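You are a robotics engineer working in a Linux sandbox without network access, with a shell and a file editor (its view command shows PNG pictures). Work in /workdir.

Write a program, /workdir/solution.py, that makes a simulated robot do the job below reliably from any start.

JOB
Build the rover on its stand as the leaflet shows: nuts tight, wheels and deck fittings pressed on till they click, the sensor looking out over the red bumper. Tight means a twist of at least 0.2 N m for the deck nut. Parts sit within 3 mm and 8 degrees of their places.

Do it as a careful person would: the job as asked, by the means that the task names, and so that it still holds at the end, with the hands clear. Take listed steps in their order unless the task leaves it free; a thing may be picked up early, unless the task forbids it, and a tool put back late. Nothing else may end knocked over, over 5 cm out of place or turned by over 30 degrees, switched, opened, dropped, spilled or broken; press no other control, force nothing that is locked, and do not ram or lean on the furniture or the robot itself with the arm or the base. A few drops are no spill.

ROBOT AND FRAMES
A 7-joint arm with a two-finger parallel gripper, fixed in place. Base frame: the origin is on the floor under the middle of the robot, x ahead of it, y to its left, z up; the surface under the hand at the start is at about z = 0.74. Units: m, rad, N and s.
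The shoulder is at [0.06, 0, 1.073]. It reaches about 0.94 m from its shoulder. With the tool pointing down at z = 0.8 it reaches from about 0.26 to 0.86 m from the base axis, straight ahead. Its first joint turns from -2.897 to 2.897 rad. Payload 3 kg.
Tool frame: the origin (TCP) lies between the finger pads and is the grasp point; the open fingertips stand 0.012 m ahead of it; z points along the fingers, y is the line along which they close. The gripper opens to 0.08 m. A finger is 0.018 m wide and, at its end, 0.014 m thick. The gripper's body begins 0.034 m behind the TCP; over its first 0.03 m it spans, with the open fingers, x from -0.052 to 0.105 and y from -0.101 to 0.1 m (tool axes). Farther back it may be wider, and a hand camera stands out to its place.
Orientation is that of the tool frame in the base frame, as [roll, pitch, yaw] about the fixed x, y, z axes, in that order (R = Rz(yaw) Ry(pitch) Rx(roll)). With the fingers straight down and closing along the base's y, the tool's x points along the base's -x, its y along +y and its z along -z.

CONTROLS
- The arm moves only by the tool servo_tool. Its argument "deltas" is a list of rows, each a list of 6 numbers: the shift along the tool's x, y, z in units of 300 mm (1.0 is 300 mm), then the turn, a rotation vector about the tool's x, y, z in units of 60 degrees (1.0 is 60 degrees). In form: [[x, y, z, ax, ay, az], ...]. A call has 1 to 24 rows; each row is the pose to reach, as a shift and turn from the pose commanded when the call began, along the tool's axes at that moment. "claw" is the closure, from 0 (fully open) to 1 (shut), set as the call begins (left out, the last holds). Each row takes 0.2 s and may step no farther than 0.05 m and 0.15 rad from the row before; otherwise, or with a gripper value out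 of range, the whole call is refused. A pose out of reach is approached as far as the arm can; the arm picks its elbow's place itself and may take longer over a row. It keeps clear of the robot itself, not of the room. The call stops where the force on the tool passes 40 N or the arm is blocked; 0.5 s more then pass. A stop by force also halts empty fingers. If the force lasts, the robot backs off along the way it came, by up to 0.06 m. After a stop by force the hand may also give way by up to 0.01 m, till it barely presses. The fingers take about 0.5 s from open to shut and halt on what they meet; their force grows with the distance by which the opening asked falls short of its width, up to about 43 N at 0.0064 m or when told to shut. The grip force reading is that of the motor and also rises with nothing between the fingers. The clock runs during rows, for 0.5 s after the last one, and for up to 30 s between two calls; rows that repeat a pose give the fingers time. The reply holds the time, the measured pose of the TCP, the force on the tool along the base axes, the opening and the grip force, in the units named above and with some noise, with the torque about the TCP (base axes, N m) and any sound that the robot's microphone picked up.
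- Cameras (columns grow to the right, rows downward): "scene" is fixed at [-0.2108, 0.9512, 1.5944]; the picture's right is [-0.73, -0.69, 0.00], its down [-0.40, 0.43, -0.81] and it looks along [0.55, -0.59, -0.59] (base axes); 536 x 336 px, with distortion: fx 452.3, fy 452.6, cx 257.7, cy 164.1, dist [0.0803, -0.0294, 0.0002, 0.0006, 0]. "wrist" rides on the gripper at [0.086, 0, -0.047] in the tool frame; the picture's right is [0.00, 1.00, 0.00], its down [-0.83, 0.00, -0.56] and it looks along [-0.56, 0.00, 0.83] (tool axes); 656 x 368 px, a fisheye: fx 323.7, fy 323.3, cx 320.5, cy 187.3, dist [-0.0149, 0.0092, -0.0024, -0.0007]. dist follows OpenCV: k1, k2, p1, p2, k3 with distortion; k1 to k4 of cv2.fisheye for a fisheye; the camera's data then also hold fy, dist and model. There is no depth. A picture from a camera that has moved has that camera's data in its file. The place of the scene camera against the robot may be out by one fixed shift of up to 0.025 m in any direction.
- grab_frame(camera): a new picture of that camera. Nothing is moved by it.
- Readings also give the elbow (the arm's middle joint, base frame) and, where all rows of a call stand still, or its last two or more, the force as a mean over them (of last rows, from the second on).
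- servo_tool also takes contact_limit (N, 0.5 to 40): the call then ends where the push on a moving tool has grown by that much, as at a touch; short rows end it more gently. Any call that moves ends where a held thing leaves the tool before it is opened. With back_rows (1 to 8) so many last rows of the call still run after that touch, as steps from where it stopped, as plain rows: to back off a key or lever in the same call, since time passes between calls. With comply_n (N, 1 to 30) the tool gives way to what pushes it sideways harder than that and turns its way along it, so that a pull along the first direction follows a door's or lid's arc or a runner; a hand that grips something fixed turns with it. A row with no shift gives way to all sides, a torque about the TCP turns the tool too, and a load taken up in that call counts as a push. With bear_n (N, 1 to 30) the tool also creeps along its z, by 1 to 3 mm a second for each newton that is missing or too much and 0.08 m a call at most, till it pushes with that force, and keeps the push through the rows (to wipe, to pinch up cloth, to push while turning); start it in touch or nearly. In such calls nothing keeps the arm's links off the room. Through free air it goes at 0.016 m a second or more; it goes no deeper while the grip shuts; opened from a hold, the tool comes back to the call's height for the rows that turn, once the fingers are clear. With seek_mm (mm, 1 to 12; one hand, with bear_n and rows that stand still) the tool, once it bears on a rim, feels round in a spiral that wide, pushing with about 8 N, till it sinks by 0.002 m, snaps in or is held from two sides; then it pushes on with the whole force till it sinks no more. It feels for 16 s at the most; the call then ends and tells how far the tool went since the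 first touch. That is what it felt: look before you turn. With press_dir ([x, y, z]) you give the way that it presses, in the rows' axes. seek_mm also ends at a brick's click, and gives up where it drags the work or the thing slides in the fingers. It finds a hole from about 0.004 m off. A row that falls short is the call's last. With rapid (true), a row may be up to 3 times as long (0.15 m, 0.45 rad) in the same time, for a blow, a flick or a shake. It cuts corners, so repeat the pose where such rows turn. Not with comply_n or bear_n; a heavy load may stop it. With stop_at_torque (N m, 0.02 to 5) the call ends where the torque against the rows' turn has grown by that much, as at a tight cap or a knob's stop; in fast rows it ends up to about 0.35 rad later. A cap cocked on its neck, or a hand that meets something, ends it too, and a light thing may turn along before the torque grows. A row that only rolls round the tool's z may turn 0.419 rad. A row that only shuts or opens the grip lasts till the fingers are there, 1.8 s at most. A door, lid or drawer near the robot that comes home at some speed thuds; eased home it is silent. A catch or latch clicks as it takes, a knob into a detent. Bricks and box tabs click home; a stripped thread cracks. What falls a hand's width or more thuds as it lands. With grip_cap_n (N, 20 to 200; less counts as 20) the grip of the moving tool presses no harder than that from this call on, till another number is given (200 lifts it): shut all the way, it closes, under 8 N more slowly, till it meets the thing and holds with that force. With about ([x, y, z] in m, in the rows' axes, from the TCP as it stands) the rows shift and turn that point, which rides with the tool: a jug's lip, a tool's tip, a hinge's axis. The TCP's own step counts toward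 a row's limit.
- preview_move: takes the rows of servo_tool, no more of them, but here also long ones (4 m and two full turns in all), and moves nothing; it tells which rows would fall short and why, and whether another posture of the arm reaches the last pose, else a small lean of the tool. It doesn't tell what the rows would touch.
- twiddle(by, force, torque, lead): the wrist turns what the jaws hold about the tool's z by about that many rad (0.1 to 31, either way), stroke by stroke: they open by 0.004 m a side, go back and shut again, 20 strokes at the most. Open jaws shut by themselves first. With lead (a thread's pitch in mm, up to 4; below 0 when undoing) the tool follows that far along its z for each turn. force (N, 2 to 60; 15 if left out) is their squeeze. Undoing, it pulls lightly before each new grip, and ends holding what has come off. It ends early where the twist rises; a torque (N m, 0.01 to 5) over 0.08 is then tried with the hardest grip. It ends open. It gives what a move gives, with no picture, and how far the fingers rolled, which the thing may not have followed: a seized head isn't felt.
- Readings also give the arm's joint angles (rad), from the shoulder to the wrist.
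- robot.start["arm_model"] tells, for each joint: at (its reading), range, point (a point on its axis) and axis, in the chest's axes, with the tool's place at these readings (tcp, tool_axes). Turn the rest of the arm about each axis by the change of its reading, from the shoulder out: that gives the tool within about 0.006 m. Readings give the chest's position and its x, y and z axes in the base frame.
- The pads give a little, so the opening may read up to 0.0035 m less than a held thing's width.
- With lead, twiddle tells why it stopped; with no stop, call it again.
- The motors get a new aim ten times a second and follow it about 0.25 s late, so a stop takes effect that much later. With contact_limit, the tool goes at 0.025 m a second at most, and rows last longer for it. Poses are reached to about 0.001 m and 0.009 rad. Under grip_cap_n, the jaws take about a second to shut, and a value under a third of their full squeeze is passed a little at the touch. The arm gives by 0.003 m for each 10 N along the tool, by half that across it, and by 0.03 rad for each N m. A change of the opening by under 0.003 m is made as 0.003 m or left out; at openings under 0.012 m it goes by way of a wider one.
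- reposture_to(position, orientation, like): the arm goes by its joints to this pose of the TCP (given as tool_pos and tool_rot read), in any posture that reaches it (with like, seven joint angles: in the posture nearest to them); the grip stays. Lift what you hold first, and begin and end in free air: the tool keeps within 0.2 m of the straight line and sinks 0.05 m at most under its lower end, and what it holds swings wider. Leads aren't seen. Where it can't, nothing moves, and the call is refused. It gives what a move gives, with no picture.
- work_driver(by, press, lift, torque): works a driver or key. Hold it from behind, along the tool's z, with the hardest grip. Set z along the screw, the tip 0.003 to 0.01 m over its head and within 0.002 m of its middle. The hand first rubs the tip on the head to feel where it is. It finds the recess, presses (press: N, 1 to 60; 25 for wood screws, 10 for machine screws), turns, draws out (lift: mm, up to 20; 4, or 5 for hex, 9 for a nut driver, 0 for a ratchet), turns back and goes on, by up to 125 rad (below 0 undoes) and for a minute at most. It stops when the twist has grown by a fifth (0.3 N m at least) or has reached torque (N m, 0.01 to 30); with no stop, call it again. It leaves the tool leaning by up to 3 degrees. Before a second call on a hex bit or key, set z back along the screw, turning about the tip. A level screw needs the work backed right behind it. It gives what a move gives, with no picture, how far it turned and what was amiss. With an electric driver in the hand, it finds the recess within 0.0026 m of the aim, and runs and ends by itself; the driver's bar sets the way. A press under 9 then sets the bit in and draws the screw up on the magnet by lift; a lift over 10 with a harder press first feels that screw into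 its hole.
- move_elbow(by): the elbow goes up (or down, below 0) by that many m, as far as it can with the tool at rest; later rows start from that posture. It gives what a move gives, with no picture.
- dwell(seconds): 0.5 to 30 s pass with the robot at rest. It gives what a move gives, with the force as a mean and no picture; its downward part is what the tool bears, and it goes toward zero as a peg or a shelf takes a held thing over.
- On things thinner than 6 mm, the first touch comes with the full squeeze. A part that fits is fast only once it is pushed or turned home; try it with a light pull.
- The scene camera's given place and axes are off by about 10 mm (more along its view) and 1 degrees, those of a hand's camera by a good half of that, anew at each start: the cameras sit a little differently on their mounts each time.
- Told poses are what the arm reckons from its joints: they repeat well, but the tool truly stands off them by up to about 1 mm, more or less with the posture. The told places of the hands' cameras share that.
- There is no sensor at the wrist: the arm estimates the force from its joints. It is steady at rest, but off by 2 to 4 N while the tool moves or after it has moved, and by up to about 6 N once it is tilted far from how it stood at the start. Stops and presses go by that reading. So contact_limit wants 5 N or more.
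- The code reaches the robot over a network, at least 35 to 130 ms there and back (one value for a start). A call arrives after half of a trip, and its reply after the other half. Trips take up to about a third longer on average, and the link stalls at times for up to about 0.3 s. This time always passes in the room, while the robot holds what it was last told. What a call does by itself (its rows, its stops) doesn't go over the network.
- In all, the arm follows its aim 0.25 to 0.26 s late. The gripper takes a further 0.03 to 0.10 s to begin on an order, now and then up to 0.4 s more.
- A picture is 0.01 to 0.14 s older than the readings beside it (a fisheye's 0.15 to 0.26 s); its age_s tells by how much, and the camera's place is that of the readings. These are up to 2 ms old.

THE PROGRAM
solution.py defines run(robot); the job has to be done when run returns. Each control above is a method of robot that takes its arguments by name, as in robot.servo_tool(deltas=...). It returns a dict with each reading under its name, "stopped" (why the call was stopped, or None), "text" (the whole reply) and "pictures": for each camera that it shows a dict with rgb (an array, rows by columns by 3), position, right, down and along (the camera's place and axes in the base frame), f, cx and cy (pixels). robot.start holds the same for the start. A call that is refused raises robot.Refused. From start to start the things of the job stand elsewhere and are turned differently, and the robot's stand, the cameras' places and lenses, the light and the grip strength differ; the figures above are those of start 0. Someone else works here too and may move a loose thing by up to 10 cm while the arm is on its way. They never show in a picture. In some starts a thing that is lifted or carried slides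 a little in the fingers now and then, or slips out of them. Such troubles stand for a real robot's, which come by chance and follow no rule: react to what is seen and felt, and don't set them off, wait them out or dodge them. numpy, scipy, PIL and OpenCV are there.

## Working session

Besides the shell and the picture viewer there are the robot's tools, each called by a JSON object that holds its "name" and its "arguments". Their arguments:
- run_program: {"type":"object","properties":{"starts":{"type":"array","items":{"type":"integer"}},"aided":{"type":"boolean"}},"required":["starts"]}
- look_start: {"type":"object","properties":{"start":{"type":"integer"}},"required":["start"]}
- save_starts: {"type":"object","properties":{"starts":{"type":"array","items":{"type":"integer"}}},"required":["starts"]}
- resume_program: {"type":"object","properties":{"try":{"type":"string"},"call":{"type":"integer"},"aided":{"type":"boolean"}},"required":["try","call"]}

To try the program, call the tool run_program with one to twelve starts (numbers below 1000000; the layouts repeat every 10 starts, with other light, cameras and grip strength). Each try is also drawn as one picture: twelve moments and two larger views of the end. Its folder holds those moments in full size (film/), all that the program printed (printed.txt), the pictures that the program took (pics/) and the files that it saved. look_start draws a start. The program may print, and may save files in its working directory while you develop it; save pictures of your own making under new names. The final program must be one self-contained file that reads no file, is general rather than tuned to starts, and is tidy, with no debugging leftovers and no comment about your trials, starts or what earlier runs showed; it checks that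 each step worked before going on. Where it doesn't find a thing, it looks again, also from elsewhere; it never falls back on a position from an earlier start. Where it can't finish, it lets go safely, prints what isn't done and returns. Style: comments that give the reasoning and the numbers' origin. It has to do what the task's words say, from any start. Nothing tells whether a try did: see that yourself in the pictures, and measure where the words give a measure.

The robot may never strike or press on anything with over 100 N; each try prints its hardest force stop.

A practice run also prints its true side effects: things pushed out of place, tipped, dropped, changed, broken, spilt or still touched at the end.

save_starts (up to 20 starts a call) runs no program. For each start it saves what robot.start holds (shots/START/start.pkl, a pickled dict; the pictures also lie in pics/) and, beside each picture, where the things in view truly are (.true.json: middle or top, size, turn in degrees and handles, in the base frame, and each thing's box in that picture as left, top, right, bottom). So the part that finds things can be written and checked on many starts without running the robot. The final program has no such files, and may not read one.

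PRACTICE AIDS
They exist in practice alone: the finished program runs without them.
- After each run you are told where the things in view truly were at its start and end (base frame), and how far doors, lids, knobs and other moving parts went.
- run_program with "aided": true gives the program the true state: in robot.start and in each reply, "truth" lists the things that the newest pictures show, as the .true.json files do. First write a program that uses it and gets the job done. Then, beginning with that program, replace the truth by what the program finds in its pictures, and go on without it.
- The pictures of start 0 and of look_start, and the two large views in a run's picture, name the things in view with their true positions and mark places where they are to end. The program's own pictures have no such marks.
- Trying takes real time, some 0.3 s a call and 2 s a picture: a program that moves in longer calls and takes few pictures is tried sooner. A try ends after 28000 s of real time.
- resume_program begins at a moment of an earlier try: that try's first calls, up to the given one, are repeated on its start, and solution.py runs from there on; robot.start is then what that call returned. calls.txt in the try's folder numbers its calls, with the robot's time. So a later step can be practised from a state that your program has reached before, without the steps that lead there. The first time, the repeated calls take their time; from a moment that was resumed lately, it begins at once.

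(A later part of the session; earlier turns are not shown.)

```bash
cd /workdir; cat src/d_picture.py src/f_arm.py
```

```text
# ---------------------------------------------------------------------------
# Pictures, and fitting the shapes' edges to them
# ---------------------------------------------------------------------------
# Rows: brightness (played down, since shadows change it), red-green, yellow-blue.
OPPONENT = np.array([[0.33, 0.33, 0.33], [0.7, -0.7, 0.0], [0.4, 0.4, -0.8]], np.float32)

PALE = RGB.min(1) > 0.9  # the whites and greys


class Picture:
    def __init__(self, data, mount=np.eye(4), hand=()):
        self.focal = np.array([data["f"], data["fy"]])
        self.centre = np.array([data["cx"], data["cy"]])
        self.dist, self.fisheye = np.array(data["dist"], float), data["model"] == "fisheye"
        self.told = frame(data["along"], data["right"], data["position"])
        self.T, self.hand = self.told @ mount, list(hand)
        rgb = data["rgb"].astype(np.float32)
        self.size = np.array(rgb.shape[1::-1])
        # The grey table fills most of any picture: its colour gives the cast and the exposure.
        sample = rgb[::4, ::4].reshape(-1, 3)
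        grey = (np.ptp(sample, axis=1) < 0.3 * sample.max(1)) & (sample.max(1) > 45)
        self.rgb = rgb / np.median(sample[grey] if grey.any() else sample + 1, 0).astype(np.float32)
        self.channels = self.rgb @ OPPONENT.T

    def labels(self):
        return paints(self)

    @property
    def eye(self):
        return self.T[:3, 3]

    def project(self, points):
        p = (points - self.eye) @ self.T[:3, :3]
        r, k = np.maximum(np.hypot(p[..., 0], p[..., 1]), 1e-9), self.dist
        if self.fisheye:
            a = np.minimum(np.arctan2(r, p[..., 2]), 1.4)
            a = a * np.polyval([k[3], k[2], k[1], k[0], 1], a * a)
        else:
            a = np.minimum(r / np.maximum(p[..., 2], 1e-6), 1.3)
            a = a * np.polyval([k[4], k[1], k[0], 1], a * a)
        return self.centre + self.focal * p[..., :2] * (a / r)[..., None]

    def rays(self, pixels):
        n = ((np.asarray(pixels, float) - self.centre) / self.focal).reshape(-1, 1, 2)
        undo = cv2.fisheye.undistortPoints if self.fisheye else cv2.undistortPoints
        n = undo(n, np.eye(3), self.dist).reshape(-1, 2)
        return unit(np.c_[n, np.ones(len(n))] @ self.T[:3, :3].T)

    def on_plane(self, pixels, z):
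        d = self.rays(pixels)
        return self.eye + d * ((z - self.eye[2]) / np.minimum(d[:, 2:], -0.05))

    def inside(self, pixels, border=4):
        # The fisheye's image circle ends 1.08 rad off its axis.
        lit = np.linalg.norm((pixels - self.centre) / self.focal, axis=-1) < 1.03
        return lit & (pixels >= border).all(-1) & (pixels < self.size - 1 - border).all(-1)


def sample(image, pixels):
    flat = pixels.reshape(-1, 2).astype(np.float32)
    grid = np.resize(flat, (len(flat) // 512 + 1, 512, 2))
    values = cv2.remap(image, grid, None, cv2.INTER_LINEAR, borderMode=cv2.BORDER_REPLICATE)
    return values.reshape(-1, *image.shape[2:])[:len(flat)].reshape(pixels.shape[:-1] + image.shape[2:])


class Edges:
    """The edges of one body that a picture should show, with the change of colour across each."""

    def __init__(self, picture, body, others):
        self.picture, self.body = picture, body
        sharp, true, along, solid = body.shape.outline(apply(inv(body.T), picture.eye))
        points, along = apply(body.T, sharp), along @ body.T[:3, :3].T
        pixels = picture.project(points)
        tangent = picture.project(points + MM * along) - pixels
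        length = np.linalg.norm(tangent, axis=1)
        span = np.linalg.norm(points - picture.eye, axis=1)
        keep = picture.inside(pixels) & (length * span > 0.3 * MM * picture.focal[0])
        self.points = true[keep]
        self.normal = unit(tangent[keep]) @ [[0, 1], [-1, 0]]
        if not keep.any():
            return
        # Rays close by and a blur's width off, on both sides, tell what meets at the edge.
        probes = pixels[keep] + np.array([-2.6, -0.4, 0.4, 2.6])[:, None, None] * self.normal
        hits = cast([body] + list(others) + picture.hand, picture.eye, picture.rays(probes))
        depth, colour, normal, owner = (h.reshape(4, keep.sum(), *h.shape[1:]) for h in hits)
        own = ((owner[1:3, :, 0] == 0) & (owner[1:3, :, 1] == solid[keep])).any(0)
        seen = own & (depth[1:3].min(0) > span[keep] - 2 * MM) & (colour != COLOUR["hand"]).all(0)
        # Upright faces get less light, and so does what lies behind an edge.
        shade = 0.72 + 0.28 * normal[..., 2]
        shade *= np.where(depth > span[keep] + 3.5 * MM, np.where(colour == 0, 0.92, 0.72), 1)
        expected = RGB[colour] * shade[..., None] @ OPPONENT.T
        change = expected[2] - expected[1]
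        size = np.linalg.norm(change, axis=1)
        crowd = np.linalg.norm(expected[[0, 3]] - expected[[1, 2]], axis=2).sum(0)
        weight = np.minimum(size / 0.4, 1) / (1 + (3 * crowd / (size + 1e-6)) ** 2)
        weight *= np.minimum(length[keep] * body.shape.step / MM / 3, 1)  # points 3 px apart count fully
        seen &= (size > 0.08) & (weight > 0.03)
        self.points, self.normal, self.change, self.weight = \
            self.points[seen], self.normal[seen], unit(change[seen]), weight[seen]
        # Close to the hand, in its shadow, white may as well look darker than grey.
        self.either = (PALE[colour[1:3]].all(0) & (span[keep] < 0.2))[seen]

    def pixels(self):
        return self.picture.project(apply(self.body.T, self.points))

    def search(self, reach):
        """Find each edge within reach (px) of where it is expected."""
        steps = np.arange(-2 * int(reach + 2.5), 2 * int(reach + 2.5) + 1) / 2
        start = self.pixels()
        line = start[:, None] + steps[:, None] * self.normal[:, None]
        side = (self.normal @ [[0, 1], [-1, 0]])[:, None]
        profile = sum(sample(self.picture.channels, line + k * side) for k in (-1, 0, 1)) / 3
        value = np.einsum("nsc,nc->ns", profile, self.change)
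        slope = (value[:, 3:-1] - value[:, 1:-3] + value[:, 4:] - value[:, :-4]) / 3
        slope[self.either] = np.abs(slope[self.either])
        left, peak, right, at = slope[:, :-2], slope[:, 1:-1], slope[:, 2:], steps[3:-3]
        merit = np.where((peak >= left) & (peak > right), peak, 0) * np.exp(-(at / reach) ** 2)
        i, j = np.arange(len(merit)), merit.argmax(1)
        left, peak, right = left[i, j], peak[i, j], right[i, j]
        offset = at[j] + np.clip(0.25 * (right - left) / np.maximum(2 * peak - left - right, 1e-6), -0.5, 0.5)
        self.found = start + offset[:, None] * self.normal
        # The grain makes slopes of about 0.01 a pixel.
        self.strength = np.clip((peak - 0.012) / 0.04, 0, 1) * (merit[i, j] > 0)

    def misfit(self):
        return ((self.found - self.pixels()) * self.normal).sum(1)

    def jacobian(self, T):
        """Pixels along the normal for a twist of the body, given in the frame T."""
        points = apply(self.body.T, self.points)
        shifted = self.picture.project(points + 1e-5 * T[:3, :3].T[:, None]) - self.picture.project(points)
        slope = (shifted * self.normal).sum(2).T / 1e-5
        return np.hstack([slope, np.cross(apply(inv(T), points), slope)])


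def twist(x):
    return pose(x[:3]) @ turn(x[3:])


def agreement(edges):
    """The share of the expected edges that the pictures show in place, and their total weight."""
    total = sum(e.weight.sum() for e in edges)
    met = sum((e.weight * e.strength * np.exp(-(e.misfit() / 1.3) ** 2)).sum() for e in edges)
    return met / max(total, 1e-6), total


def fit(body, pictures, others, slack, axes=None, reaches=(6, 4, 3, 2, 2)):
    """Move the body so that its edges meet those of the pictures.

    slack holds how far it may be expected to shift along and turn about the three
    axes (default: the base's), about its middle.  Returns the agreement and its weight."""
    home = body.T
    F = pose(body.middle, None if axes is None else axes[:3, :3])
    x = np.zeros(6)
    for k, reach in enumerate(reaches):
        if k in (0, len(reaches) - 3):
            edges = [e for e in (Edges(p, body, others) for p in pictures) if len(e.points)]
        for e in edges:
            e.search(reach)
        for _ in range(3):
            H = np.diag(1 / np.maximum(slack, 1e-7) ** 2)
            g = -H @ x
            for e in edges:
                r, J = e.misfit(), e.jacobian(moved(F, F[:3, :3] @ x[:3]))
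                w = e.weight * e.strength / (1 + (r / (0.3 * reach)) ** 2) ** 2
                H, g = H + J.T @ (w[:, None] * J), g + J.T @ (w * r)
            x = x + np.linalg.solve(H, g)
            body.T = F @ twist(x) @ inv(F) @ home
    return agreement(edges)


def calibrate(chassis, pictures, others, mount):
    """Fit the chassis, which stands level at a known height, and the camera's mount together.

    The told place of the camera is off by about 6 mm and 0.6 degrees, always alike.  Each
    picture is also off by a little of its own, since the arm's readings are not exact.
    Returns the mount and the agreement of the edges."""
    slack = np.r_[[8 * MM] * 3, [1 * DEG] * 3,
                  1, 1, 0.15 * MM, 1e-5, 1e-5, 1,
                  np.tile([0.15 * MM] * 3 + [0.03 * DEG] * 3, len(pictures))]
    x = np.r_[mount[:3, 3], rotvec(mount), np.zeros(len(slack) - 6)]
    home = shift(*chassis.T[:2, 3], ROVER.rests[0][2, 3]) @ rot_z(heading(chassis.T[:, 0]))
    for reach in (14, 10, 7, 5, 3, 2, 2):
        edges = [(j, e) for j, p in enumerate(pictures) if len((e := Edges(p, chassis, others)).points)]
        for _, e in edges:
            e.search(reach)
        for _ in range(3):
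            H = np.diag(1 / slack ** 2)
            g = -H @ x
            for j, e in edges:
                r, camera = e.misfit(), -e.jacobian(e.picture.T)
                J = np.hstack([camera, e.jacobian(pose(chassis.T[:3, 3])), camera])
                k = np.r_[0:12, 12 + 6 * j:18 + 6 * j]
                w = e.weight * e.strength / (1 + (r / (0.3 * reach)) ** 2) ** 2
                H[np.ix_(k, k)] += J.T @ (w[:, None] * J)
                g[k] += J.T @ (w * r)
            x = x + np.linalg.solve(H, g)
            chassis.T = moved(home @ turn(x[9:12]), x[6:9])
            for picture, d in zip(pictures, x[12:].reshape(-1, 6)):
                picture.T = picture.told @ twist(x[:6]) @ twist(d)
    return twist(x[:6]), agreement([e for _, e in edges])[0]


# ---------------------------------------------------------------------------
# The arm
# ---------------------------------------------------------------------------
class Trouble(Exception):
    """A step did not go as planned; the caller makes things safe and tries again."""


class Kinematics:
    """The arm's own model, to tell beforehand what it can reach and along which way."""

    def __init__(self, start):
        model = start["arm_model"]
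        chest = pose(start["chest position"], np.array(start["chest axes"]).T)
        self.at = np.array(model["at"])
        self.low, self.high = np.array(model["range"]).T
        self.points = apply(chest, model["point"])
        self.axes = unit(np.array(model["axis"]) @ chest[:3, :3].T)
        tool = np.array(model["tool_axes"])
        self.home = chest @ frame(tool[2], tool[0], model["tcp"])
        self.shoulder = self.points[0]
        self.cross = np.cross(np.eye(3), self.axes[:, None])

    def forward(self, q):
        """Tool poses, joint points and joint axes for a batch of postures."""
        n = len(q)
        R, p = np.tile(np.eye(3), (n, 1, 1)), np.zeros((n, 3))
        points, axes = np.zeros((n, 7, 3)), np.zeros((n, 7, 3))
        a = (q - self.at)[..., None, None]
        turns = np.eye(3) + np.sin(a) * self.cross + (1 - np.cos(a)) * (self.cross @ self.cross)
        for j in range(7):
            points[:, j], axes[:, j] = R @ self.points[j] + p, R @ self.axes[j]
            R = R @ turns[:, j]
            p = points[:, j] - R @ self.points[j]
        T = np.tile(np.eye(4), (n, 1, 1))
        T[:, :3, :3], T[:, :3, 3] = R, p
        return T @ self.home, points, axes

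    def seed(self, T):
        """The plain elbow-up posture that faces each pose."""
        q = np.tile([0.0, 0.6, 0.0, 1.9, 0.0, 0.6, 0.0], (len(T), 1))
        wrist = T[:, :3, 3] - 0.2 * T[:, :3, 2] - self.shoulder
        q[:, 0] = np.arctan2(wrist[:, 1], wrist[:, 0])
        now = self.forward(q)[0]
        spin = Rotation.from_matrix(now[:, :3, :3].transpose(0, 2, 1) @ T[:, :3, :3]).as_quat()
        middle = (self.low[6] + self.high[6]) / 2
        q[:, 6] = middle + wrap(2 * np.arctan2(spin[:, 2], spin[:, 3]) - middle)
        return q

    def solve(self, T, q=None, margin=0.08):
        """Damped least squares for a batch of poses: postures, and which are reached."""
        T = np.asarray(T)
        q = self.seed(T) if q is None else np.array(np.broadcast_to(q, (len(T), 7)))
        margin = np.broadcast_to(margin, len(T))[:, None]
        low, high = self.low + margin, self.high - margin
        low[:, 3:4] = 0.47 + 3.5 * margin  # the elbow is stretched at 0.47 rad; at 0.75 there are 7 mm to spare
        q = np.clip(q, low, high)
        miss, live = np.full(len(T), np.inf), np.arange(len(T))
        for k in range(30):
            now, points, axes = self.forward(q[live])
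            spin = np.cross(now[:, :3, :3], T[live, :3, :3], axis=1).sum(2) / 2
            error = np.hstack([T[live, :3, 3] - now[:, :3, 3], 0.3 * spin])
            size = np.linalg.norm(error, axis=1) + ((now[:, :3, :3] * T[live, :3, :3]).sum((1, 2)) < 1)
            go = (size > 0.0005) & ((k < 8) | (size < 0.97 * miss[live]))
            miss[live], live = size, live[go]
            if not len(live):
                break
            J = np.concatenate([np.cross(axes, now[:, None, :3, 3] - points), 0.3 * axes], 2)[go]
            free = np.ones((len(live), 7, 1))
            for _ in range(2):  # a joint that is at its end and pushed outward sits the step out
                W = J * free
                step = (W @ np.linalg.solve(W.transpose(0, 2, 1) @ W + 0.0004 * np.eye(6), error[go, :, None]))[..., 0]
                free[((q[live] <= low[live]) & (step < 0)) | ((q[live] >= high[live]) & (step > 0))] = 0
            step /= np.maximum(1, np.abs(step).max(1, keepdims=True) / 0.4)
            q[live] = np.clip(q[live] + step, low[live], high[live])
        return q, miss < 0.001


FAR = 0.02  # clearances beyond this are not told apart
HAND_BOXES = np.array([np.r_[s.T[:3, 3], s.half] for s in PALM.solids + FINGER.solids])


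class Room:
    """Everything that the hand has to keep off."""

    def __init__(self, bodies, leaflet):
        self.leaflet = leaflet
        self.floor = 0 if leaflet else 0.27  # till the leaflet is found, the hand stays above its height
        self.clouds = [b.points for b in bodies + [leaflet] if b]
        self.balls = np.reshape([np.r_[b.middle, b.shape.radius] for b in bodies + [leaflet] if b], (-1, 4))
        self.tops = [(ball[:2], ball[3], cloud[:, 2].max()) for ball, cloud, _ in zip(self.balls, self.clouds, bodies)]

    def points(self, middle, radius, lowest, stride=1):
        close = np.linalg.norm(self.balls[:, :3] - middle, axis=1) < self.balls[:, 3] + radius + FAR
        points = np.vstack([self.clouds[i][::stride] for i in np.flatnonzero(close)] + [np.zeros((0, 3))])
        return points[points[:, 2] > lowest - FAR]

    @staticmethod
    def boxes(opening):
        middle, half = HAND_BOXES[:, :3].copy(), HAND_BOXES[:, 3:]
        middle[len(PALM.solids):, 1] += opening / 2
        return middle, half

    @staticmethod
    def height(tool, opening=0.04):
        """How far the hand's lowest corner is above the table."""
        middle, half = Room.boxes(opening)
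        x, y, z = tool[2, :3]
        return (middle @ [x, -abs(y), z] - half @ np.abs([x, y, z])).min() + tool[2, 3] - TABLE_Z

    def clearance(self, tool, opening):
        """The least distance from the hand to any thing.  The hand is alike on both sides of its y = 0."""
        middle, half = self.boxes(opening)
        for stride in (15, 1):  # a few of the points mostly show a collision already
            points = self.points(apply(tool, [0.02, 0, -0.08]), 0.17, TABLE_Z + self.height(tool), stride)
            p = tool[:3, :3].T @ (points - tool[:3, 3]).T
            p[1] = np.abs(p[1])
            p = p[:, (p[2] < 0.012 + FAR) & (p[1] < 0.102 + FAR) & (np.abs(p[0] - 0.027) < 0.079 + FAR)]
            squares = sum(np.maximum(np.abs(p[i] - middle[:, i, None]) - half[:, i, None], 0) ** 2 for i in range(3))
            if not squares.all():
                break
        return np.sqrt(squares.min(initial=FAR ** 2))

    def load_clearance(self, body):
        points = self.points(body.middle, body.shape.radius, body.points[:, 2].min())
        points = points[np.linalg.norm(points - body.middle, axis=1) < body.shape.radius + FAR]
        return min(body.distance(points).min(), FAR) if len(points) else FAR

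    def links_clear(self, joints):
        """For a batch of postures: whether wrist and forearm, 65 mm thick about their axes, pass."""
        links = np.stack([joints[:, 5], 0.6 * joints[:, 5] + 0.4 * joints[:, 3]], 1)
        clear = links[..., 2] > TABLE_Z + 0.08
        for middle, radius, top in self.tops:
            clear &= (links[..., 2] > top + 0.07) | (np.linalg.norm(links[..., :2] - middle, axis=2) > radius + 0.07)
        if self.leaflet:
            clear &= self.leaflet.distance(links) > 0.08
        return clear.all(1)


# The wrist camera in the tool frame, as far as choosing viewpoints needs it.
CAMERA = frame([-0.56, 0, 0.83], EY, (0.086, 0, -0.047))
OPEN = 0.08
CARRY = 0.028  # how far above the table a part is carried
LEVERS = np.array([0.8, 0.8, 0.5, 0.5, 0.25, 0.25, 0.15])  # how far each joint swings the hand, in m per rad


class Arm:
    def __init__(self, robot):
        self.robot, self.reading = robot, robot.start
        self.kinematics = Kinematics(robot.start)
        self.mount = np.eye(4)
        self.load = None  # the part in the fingers ...
        self.hold = None  # ... and the tool's pose in that part's frame
        self.heard = ""

    @property
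    def T(self):
        return pose(self.reading["tool_pos"], Rotation.from_euler("xyz", self.reading["tool_rot"]).as_matrix())

    @property
    def opening(self):
        return self.reading["grip_width"]

    @property
    def force(self):
        return np.array(self.reading["force"])

    def call(self, control, **arguments):
        try:
            self.reading = getattr(self.robot, control)(**arguments)
        except self.robot.Refused as refusal:
            raise Trouble(f"{control} was refused: {refusal}")
        self.heard += "".join(line for line in self.reading["text"].splitlines() if line.startswith("heard"))
        if self.load:
            self.load.T = self.T @ inv(self.hold)
        return self.reading

    def rows(self, poses, **options):
        """Pass through these poses.  Returns whether the arm went all the way.

        A call's rows count from the pose last commanded, for which the measured one stands in."""
        origin = self.T
        for i in range(0, len(poses), 20):
            steps = [inv(origin) @ T for T in poses[i:i + 20]]
            deltas = [[float(v) for v in np.r_[D[:3, 3] / 0.3, rotvec(D) / (60 * DEG)]] for D in steps]
            reply = self.call("servo_tool", deltas=deltas, **options)
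            if reply["stopped"] or "out of reach" in reply["text"]:
                return False
            origin = origin @ steps[-1]
        return True

    def line(self, T, step=0.02, **options):
        distance, angle = gap(self.T, T)
        n = int(max(distance / step, angle / 0.1)) + 1
        return self.rows([blend(self.T, T, k / n) for k in range(1, n + 1)], **options)

    def grip(self, opening):
        self.rows([self.T], claw=closure(opening))

    def picture(self):
        time.sleep(0.7)  # the arm settles, and the picture is up to 0.26 s old
        data = self.robot.grab_frame(camera="wrist")["pictures"]["wrist"]
        return Picture(data, self.mount, fingers(self.T, self.opening))

    def strain(self, poses, room, swivel=0.8):
        """A cost for each pose that grows toward the joints' ends.

        It is inf where the arm can't get with its links clear of things and its elbow within `swivel` of upright."""
        if not len(poses):
            return np.zeros(0)
        model = self.kinematics
        q, good = model.solve(poses)
        good &= (np.abs(q[:, 2]) < swivel) & room.links_clear(model.forward(q)[1])
        excess = np.maximum([q[:, 3] - 2.75, 1.1 - q[:, 3], np.abs(q[:, 2]) - 0.3, -0.15 - q[:, 5]], 0)
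        roll = q[:, 6] - (model.low[6] + model.high[6]) / 2
        return np.where(good, [8, 4, 3, 4] @ excess + roll ** 2 / 12, np.inf)

    def margin(self, T, room, width):
        """How far the hand at T, and what it holds, keep off things and off the table."""
        clear = min(room.clearance(T, width), room.height(T) - room.floor)
        return min(clear, room.load_clearance(Body(self.load.shape, T @ inv(self.hold)))) if self.load else clear

    def passes(self, T, room, width):
        """Whether the hand may go across at T, even if a loose thing has been moved.

        The empty hand passes over the tallest of them (a wheel, 61 mm).  A load goes just
        over the flat ones (24 mm), so that it has not far to fall if it slips out."""
        lowest = room.height(T)
        if self.load:
            lowest = min(lowest, apply(T @ inv(self.hold), self.load.shape.points)[:, 2].min() - TABLE_Z)
        return lowest > (CARRY if self.load else 0.07) and self.margin(T, room, width) > 0.65 * FAR

    def across(self, ends, room, width, least):
        """Postures from above one end to above the other, with the TCP no lower than `least` nor higher than need be."""
        model = self.kinematics
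        n = int(np.abs(ends[1] - ends[0]) @ LEVERS / 0.015) + 2
        seeds, index = np.linspace(*ends, n), np.arange(n)
        poses = model.forward(seeds)[0]
        a, b = poses[[0, -1], :3, 3]
        heights = np.maximum(np.linspace(a[2], b[2], n), least)
        if self.load and not least:  # the hand turns about its load, which stays over the table
            reach, angle = np.linspace(np.hypot(*a[:2]), np.hypot(*b[:2]), n), np.linspace(heading(a), heading(b), n)
            poses[:, 0, 3], poses[:, 1, 3] = reach * np.cos(angle), reach * np.sin(angle)
            heights[1:-1] = min(a[2], b[2])
        base = np.where(index < n / 2, a[2], b[2])
        postures, blocked = seeds.copy(), np.ones(n, bool)
        for attempt in range(16):
            poses[:, 2, 3], before = (heights - 0.012 * np.abs(index - index[:, None])).max(1), poses[:, 2, 3].copy()
            new = np.flatnonzero(blocked | (poses[:, 2, 3] != before))
            # Away from the ends the arm draws back from its joints' limits, so it may not follow exactly.
            spare = 0.05 + 0.02 * np.minimum(index, index[::-1]) + 1.5 * np.maximum(poses[:, 2, 3] - base, 0)
            postures[new] = model.solve(poses[new], seeds[new], np.minimum(spare[new], 0.2))[0]
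            reached, joints, _ = model.forward(postures[new])
            blocked[new] = [not (clear and self.passes(T, room, width)) for T, clear in zip(reached, room.links_clear(joints))]
            if not blocked.any():
                return postures
            heights = poses[:, 2, 3] + blocked * (0.008 + 0.003 * attempt)
        return None

    def way(self, goal, room, width, least):
        """Poses that lead up, across and down to the goal; None if there is no room."""
        model = self.kinematics
        ends = model.solve([self.T], self.reading["joint angles"], 0.02)[0][0], model.solve([goal])[0][0]
        stops = self.across(ends, room, width, least)
        if stops is None:
            return None
        legs = []
        for T, q, top in zip((self.T, goal), ends, model.forward(stops[[0, -1]])[0]):
            rise = np.linspace(0, max(top[2, 3] - T[2, 3], 0), 5)[1:-1]
            legs.append([q, *model.solve([moved(T, h * EZ) for h in rise], q, np.minimum(0.05 + 1.5 * rise, 0.2))[0]])
        stops = [*legs[0], *stops, *legs[1][::-1]]
        q = np.vstack([np.linspace(u, v, int(np.abs(v - u) @ LEVERS / 0.012) + 2)[1:] for u, v in zip(stops, stops[1:])])
        poses = model.forward(q)[0]
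        # Going up and down, the way may be nearly as narrow as it is at its ends.
        narrow = min(0.6 * self.margin(T, room, width) - MM for T in (self.T, goal))
        narrow = min(narrow, 3 * MM)
        return [self.T, *poses, goal] if all(self.margin(T, room, width) > narrow for T in poses) else None

    def travel(self, goal, room, opening=None):
        """Go to the goal, within a few mm, at 0.2 m/s or with a load at half that."""
        options = {} if opening is None else {"claw": closure(opening)}
        for least in (0, 0.92, 0.98, 1.08):  # the arm places its elbow itself, so it may fall short where the model would not
            way = self.way(goal, room, max(self.opening, opening or 0), least)
            if way:
                self.rows(thin(way, 0.022 if self.load else 0.04, 0.135), **options)
                if self.reading["stopped"]:
                    raise Trouble("the part slipped out" if "left the tool" in self.reading["text"] else
                                  "the arm was stopped on its way")
                distance, angle = gap(self.T, goal)
                if distance < 0.008 and angle < 0.05:
                    return
            note("travel: no way" if not way else "travel: fell short", least)  #D
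        raise Trouble("the arm finds no way to get there")


def closure(opening):
    return float(np.clip(1 - opening / OPEN, 0, 1))


def thin(poses, step, angle):
    """As few of the poses after the first as keep the steps between them this short, and cut no corner."""
    kept = [poses[0]]
    for last, T in zip(poses, poses[1:]):
        chord, before = T[:3, 3] - kept[-1][:3, 3], last[:3, 3] - kept[-1][:3, 3]
        if np.linalg.norm(chord) > step or gap(T, kept[-1])[1] > angle or \
                np.linalg.norm(np.cross(before, unit(chord))) > 4 * MM:
            kept.append(last)
    return kept[1:] + [poses[-1]]


def lean(T):
    """The tool's angle from straight down."""
    return np.arccos(np.clip(-T[2, 2], -1, 1))
```

```bash
cd /workdir; cat src/g_plan.py
```

```text
# ---------------------------------------------------------------------------
# Planning how to take a part and where to put it
# ---------------------------------------------------------------------------
GAP = 2 * MM      # the least that the hand keeps from any thing
LOW = 1.6 * MM    # ... and from the table, whose height is better known
HOVER = 0.065     # from this far behind a grasp the camera sees the part in the middle of its picture
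RELEASE = 5 * MM  # the fingers let go by opening this much wider than the part
TILTS = range(-60, 61, 5)
SHALLOW = (0, 0), (6 * MM, 0), (0, 5 * MM), (0, 9 * MM)  # in a tight place the fingers stop short, backward or upward


class Seat:
    """Where a part belongs: its pose on the chassis, the way it goes on, and how far that is from the first touch."""

    def __init__(self, name, T, entry, way=-EZ):
        self.kind, self.T, self.entry, self.way = KINDS[name], T, entry * MM, way
        self.clicks = name in ("wheel", "control unit", "beacon", "sensor")
        self.loose = 7 * MM if name == "nut" else 0  # a nut slides on only as far as its thread
        self.part = None
        self.tries = 0


def seats():
    """The leaflet's steps 2 to 10, in its order."""
    def at(x, y, z, R=np.eye(4)):
        return shift(x * MM, y * MM, z * MM) @ R

    # Each motor's shaft points outward, its yellow end toward the nearer end of the chassis.
    motors = [at(39 * sx, 40 * sy, 11, frame(-sx * sy * EZ, -sx * EX)) for sx, sy in CORNERS]
    return [
        [Seat("power pack", at(0, 0, 9.5), 6)],
        [Seat("motor", T, 6) for T in motors],
        [Seat("spacer", at(52 * s, 0, 11), 40) for s in (1, -1)],
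        [Seat("deck", at(0, 0, 22), 18)],
        [Seat("nut", at(52 * s, 0, 33), 14) for s in (1, -1)],
        [Seat("wheel", at(58.5 * sx, 65.4 * sy, 11, frame(sy * EY, EX)), 10, -sy * EY) for sx, sy in CORNERS],
        [Seat("control unit", at(0, 0, 37), 16)],
        [Seat("beacon", at(95, 38 * s, 26), 8) for s in (1, -1)],
        [Seat("sensor", at(95, 0, 26), 9)]]


class Grasp:
    def __init__(self, hold, width, cost, rest):
        self.hold, self.width, self.cost = hold, width, cost  # hold: the tool's pose in the part's frame
        self.rest = rest  # how the part is to lie when it is set down
        self.least = width  # the width once the part has squared up to the pads
        self.opening = self.exit = None


def grasps(kind, T, tilts, rest=None, skews=(0,)):
    """Ways to hold a part that lies at T, tilted about the closing axis by each of these degrees.

    With a rest, they also serve to set it down that way up; without, to fit it.  A skewed
    grasp closes so many degrees off the part's own axes; that will do to pull it out of a corner."""
    found, rests = [], None if rest is None else rest @ kind.alike
    for (rank, (point, axis, least)), skew in itertools.product(enumerate(kind.grips), skews):
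        axes = ring(24) if not kind.fold and not axis[2] else np.array([axis, -axis])
        for y in axes @ (rot_z(skew * DEG) @ T)[:3, :3].T:
            if abs(y[2]) > (0.05 if skew else 0.55):
                continue
            upright, width = frame(-EZ + y * y[2], np.cross(EZ, y), apply(T, point)), least
            if skew:
                # Gripped near its diagonal, the part would square up the other way round.
                breadth = np.ptp(kind.shape.points @ np.cross(T[2, :3], rot_z(-skew * DEG)[:3, :3] @ y @ T[:3, :3]))
                if abs(skew) * DEG > 0.75 * np.arctan2(breadth, least):
                    continue
                p = apply(inv(upright) @ T, kind.shape.points)
                across = p[np.abs(p[:, 0]) < 0.012, 1]
                upright, width = upright @ shift(y=(across.min() + across.max()) / 2), np.ptp(across)
            for tilt, (back, up) in itertools.product(tilts, [(0, 0)] if rest is None else SHALLOW):
                tool = moved(upright @ rot_y(tilt * DEG) @ shift(z=-back), up * EZ)
                rise = max(LOW - Room.height(tool, width + 0.016), kind.rise if rest is None else 0)
                hold, more, steep, down = inv(T) @ moved(tool, rise * EZ), 0, abs(tilt) * DEG, None
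                if rest is not None:
                    down = rests[(rests[:, 2, :3] @ hold[:3, 2]).argmin()]
                    more = max(LOW - Room.height(down @ hold, width + 0.01), 0)
                    hold, steep = moved(hold, more * down[2, :3]), max(steep, lean(down @ hold))
                # The pads reach 12 mm past the TCP, so it may stand off the grip's point by nearly that.
                off = rise + back + up
                if max(off, more) < 11.5 * MM and off + more < 18 * MM and steep < 61 * DEG and width < OPEN - 7 * MM:
                    cost = rank + (off + more) / (8 * MM) + 3 * steep + 6 * abs(y[2]) + (3 + abs(skew) / 20 if skew else 0)
                    found.append(Grasp(hold, width, cost, down))
                    found[-1].least = min(least, width)
    return found


class Planner:
    """Plans for one part, among the bodies that are there besides it.

    A bold plan may swing the elbow far out and come at the part from close by."""

    def __init__(self, arm, part, bodies, leaflet, chassis, targets, spots, bold):
        self.arm, self.kind, self.failed, self.chassis, self.spots = arm, part.kind, part.failed, chassis, spots
        self.place = part.middle
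        self.hover, self.swivel = (0.4 * HOVER, 1.5) if bold else (HOVER, 0.8)
        self.goals = [(seat, chassis @ seat.T @ S) for seat in targets for S in part.kind.alike]
        self.seatings = {}
        self.room = Room(bodies, leaflet)

    def strain(self, tools):
        """The arm's strain at each of these poses or at the hover behind it."""
        tools = np.reshape(tools, (-1, 4, 4))
        strain = self.arm.strain(tools, self.room, self.swivel)
        good = strain < np.inf
        strain[good] = np.maximum(strain[good], self.arm.strain(tools[good] @ shift(z=-self.hover), self.room, self.swivel))
        return strain

    def entry(self, tool, opening):
        """The clearance of the hand as it comes down its own axis to the pose."""
        clear = FAR
        for back in (0, 0.012, 0.03, HOVER):
            clear = min(clear, self.room.clearance(tool @ shift(z=-back), opening))
            if clear < 0.5 * GAP:
                break
        return clear

    def exit(self, T, grasp):
        """The steps by which to lift the held part out; None if it is hemmed in."""
        tool = T @ grasp.hold
        back = -tool[:3, 2]
        snug = min(self.room.load_clearance(Body(self.kind.shape, T)), 1.5 * MM) - 0.5 * MM

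        def free(step, hand=GAP, load=snug):
            return self.room.clearance(moved(tool, step), grasp.width) > hand and \
                self.room.load_clearance(Body(self.kind.shape, moved(T, step))) > load

        # From under the rover a part first has to come out sideways.
        ways = [(0 * EZ, EZ), (0 * EZ, back)] + [(d * out, EZ) for d in (0.015, 0.04, 0.07)
                                                 for out in (*self.outward(T), unit(back * [1, 1, 0]))]
        for aside, way in ways:
            path = [3 * MM * EZ + aside * k for k in (0.5, 1)]
            path += [path[-1] + d * way for d in (0.008, 0.018, 0.03, 0.045, HOVER)]
            if all(map(free, path)) and self.arm.strain([moved(tool, path[-1])], self.room, self.swivel)[0] < np.inf:
                roomy = way is EZ and all(free(step, 3 * GAP, 3 * GAP) for step in path[-3:])
                return path[:-2] if roomy else path  # in the open, the way across takes over from 33 mm up
        return None

    def outward(self, T):
        """The directions that lead a part at T away from the chassis."""
        x, y = (np.sign(apply(inv(self.chassis), T[:3, 3])[i]) * self.chassis[:3, i] for i in (0, 1))
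        return x, y, unit(x + y)

    def can_take(self, T, grasp):
        """Whether the hand gets in and out.  Settles how wide it opens and which way it leaves."""
        tool = T @ grasp.hold
        if Room([Body(self.kind.shape, T)], None).clearance(tool, grasp.width + 4 * MM) < 1.2 * MM:
            return False
        for spare, least in ((16, 2 * GAP), (11, 1.5 * GAP), (7, GAP)):
            grasp.opening = min(grasp.width + spare * MM, OPEN)
            if self.entry(tool, grasp.opening) >= least:
                grasp.exit = self.exit(T, grasp)
                return grasp.exit is not None
        return False

    def takes(self, T, options):
        """Those of the grasps that can be made, the plain and roomy ones first.

        The dearer a check, the later it comes: each stage can only add to the cost of a grasp."""
        queue = sorted((g.cost + 4 * sum(gap(T @ g.hold, tool)[1] < 0.3 for tool in self.failed), i, 0)
                       for i, g in enumerate(options))
        while queue:
            if queue[0][2] == 0:
                batch = [heapq.heappop(queue) for _ in range(min(len(queue), 100))]
                fresh = [(cost, i) for cost, i, stage in batch if stage == 0]
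                strains = self.strain([T @ options[i].hold for _, i in fresh])
                for item in [b for b in batch if b[2]] + [(c + s, i, 1) for (c, i), s in zip(fresh, strains) if s < np.inf]:
                    heapq.heappush(queue, item)
                continue
            cost, i, stage = heapq.heappop(queue)
            grasp = options[i]
            if stage == 1:
                room = self.room.clearance(T @ grasp.hold, grasp.width + 7 * MM)
                if room >= GAP:
                    heapq.heappush(queue, (cost + 3 * max(1 - room / 0.01, 0), i, 2))
            elif self.can_take(T, grasp):
                grasp.cost = cost
                yield grasp

    def shifts(self, T, rest):
        """The grasps with which the part can be taken and set down in this rest."""
        yield from self.takes(T, grasps(self.kind, T, TILTS, rest))
        if (rest @ self.kind.alike)[:, 2, :3].dot(T[2, :3]).max() > 0.98 and (self.kind.fold or abs(T[2, 2]) < 0.5):
            yield from self.takes(T, grasps(self.kind, T, TILTS, rest, (-40, -20, 20, 40)))

    def effort(self, T):
        """The cost of the easiest way to get the part out at all."""
        rest = max(self.kind.rests, key=lambda R: (R @ self.kind.alike)[:, 2, :3].dot(T[2, :3]).max())
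        return next((g.cost for g in self.shifts(T, rest)), np.inf)

    def seating(self, grasp):
        """The best seat for a part held so, and the tool's pose there; None if the hand can't get to any.

        Parts are fitted with the tool pointing down, except that a wheel may be held at a slant."""
        hold = grasp.hold if self.kind.fold else rot_z(-heading(grasp.hold[:, 1])) @ grasp.hold
        key = tuple(np.round(np.r_[hold[:3, 3] / MM, hold[:3, 1:3].ravel() * 10]) + 0.0)
        if key not in self.seatings:
            limit = (50 if self.kind.name == "wheel" else 3) * DEG
            goals = [(seat, T @ hold) for seat, T in self.goals if lean(T @ hold) < limit]
            costs = self.strain([tool for _, tool in goals]) + \
                [4 * lean(tool) + 8 * np.linalg.norm(tool[:2, 3] - self.place[:2]) for _, tool in goals]
            best = np.inf, None
            for cost, i in sorted(zip(costs, itertools.count())):
                seat, tool = goals[i]
                if cost < best[0]:
                    start = moved(tool, -self.chassis[:3, :3] @ seat.way * (seat.entry + 0.012))
                    clear = min(self.entry(tool, grasp.width + RELEASE), self.entry(start, grasp.width))
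                    cost += 3 * max(1 - clear / 0.006, 0)
                    if clear > 0.5 * GAP and cost < best[0]:
                        best = cost, goals[i]
            self.seatings[key] = best[1]
        return self.seatings[key]

    def direct(self, T):
        """A grasp with which the part goes straight to a seat: (grasp, seat, the tool's pose there), or None."""
        wheel = self.kind.name == "wheel"
        if not self.turns_needed(T):
            options = grasps(self.kind, T, (0, 10, -10, 20, -20, 32, -32, 45, -45) if wheel else (0,))
            for grasp in itertools.islice(self.takes(T, options), 30):
                if self.seating(grasp):
                    return (grasp, *self.seating(grasp))
        return None

    def turns_needed(self, T):
        """How many quarter turns lie between a part at T and the nearest of its seats."""
        nearest = max(T[2, :3] @ goal[2, :3] for _, goal in self.goals)
        if self.kind.name == "wheel":  # lying with its cap up, it is taken and fitted at a slant
            return int(T[2, 2] < -0.7)
        return int(round(np.arccos(np.clip(nearest, -1, 1)) / (np.pi / 2)))

    def puts(self, start, grasp):
        """Poses in which the part, taken so from the start, can be set down at a free spot; the short ways first."""
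        poses = [shift(*spot) @ rot_z(yaw) @ grasp.rest for spot in self.spots for yaw in np.arange(0, 360, 30) * DEG]
        tools = [T @ grasp.hold for T in poses]
        costs = self.strain(tools) + np.arange(len(tools)) // 12 * 0.3
        for i in np.argsort(costs + [0.5 * gap(start, T)[1] for T in poses]):
            if costs[i] < 3 and self.entry(tools[i], grasp.width + 2 * RELEASE) > 3 * GAP and \
                    self.room.load_clearance(Body(self.kind.shape, poses[i])) > 0.015:
                yield poses[i]

    def staged(self, T, must_turn=False):
        """A grasp and a pose on the table that bring the part nearer to being fitted: (grasp, pose), or None.

        That is a quarter turn toward its seat or, failing that, a move to where such a turn or the fitting works."""
        needed, tried = self.turns_needed(T), set()
        for rest in sorted(self.kind.rests, key=self.turns_needed):
            turns = self.turns_needed(rest)
            if turns > needed - must_turn:
                break
            for grasp in itertools.islice(self.shifts(T, rest), 6 if must_turn else 16):
                for put in itertools.islice(self.puts(T, grasp), 12 if must_turn else None):
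                    key = tuple(np.round(put[:3, 2 * (not self.kind.fold):].ravel(), 2) + 0.0)
                    if key not in tried and (self.direct(put) or 0 < turns < needed or
                                             (turns and not must_turn and self.staged(put, True))):
                        return grasp, put
                    tried.add(key)
        return None


def free_spots(part, bodies, chassis, table):
    """Roomy places to set the part down: between things that lie on the table, in easy reach, off the rover."""
    grid = np.stack(np.meshgrid(np.arange(-0.3, 0.3, 0.015), np.arange(-0.6, 0.6, 0.015), 0), -1).reshape(-1, 3)
    grid = grid[(np.abs(grid[:, 0] - 0.01) > 0.16) | (np.abs(grid[:, 1]) > 0.15)]
    points = apply(chassis, grid)
    points[:, 2] = TABLE_Z + 0.01
    reach = np.hypot(points[:, 0], points[:, 1])
    inside = np.array([cv2.pointPolygonTest(table, (float(x), float(y)), True) for x, y, _ in points])
    room = np.min([b.distance(points) for b in bodies], 0) - min(part.shape.radius, 0.06)
    merit = np.minimum(room, 0.07) - 0.3 * np.maximum(np.abs(reach - 0.53) - 0.13, 0) \
        + 0.3 * np.minimum(inside, 0.08) - 0.08 * np.linalg.norm(points - part.middle, axis=1)
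    merit[(inside < 0.5 * part.shape.radius) | (room < 0.015) | (reach < 0.33)] = -np.inf
    spots = []
    while len(spots) < 8 and merit.max() > -np.inf:
        spots.append(points[merit.argmax(), :2])
        merit[np.linalg.norm(points[:, :2] - spots[-1], axis=1) < 0.05] = -np.inf
    return spots
```

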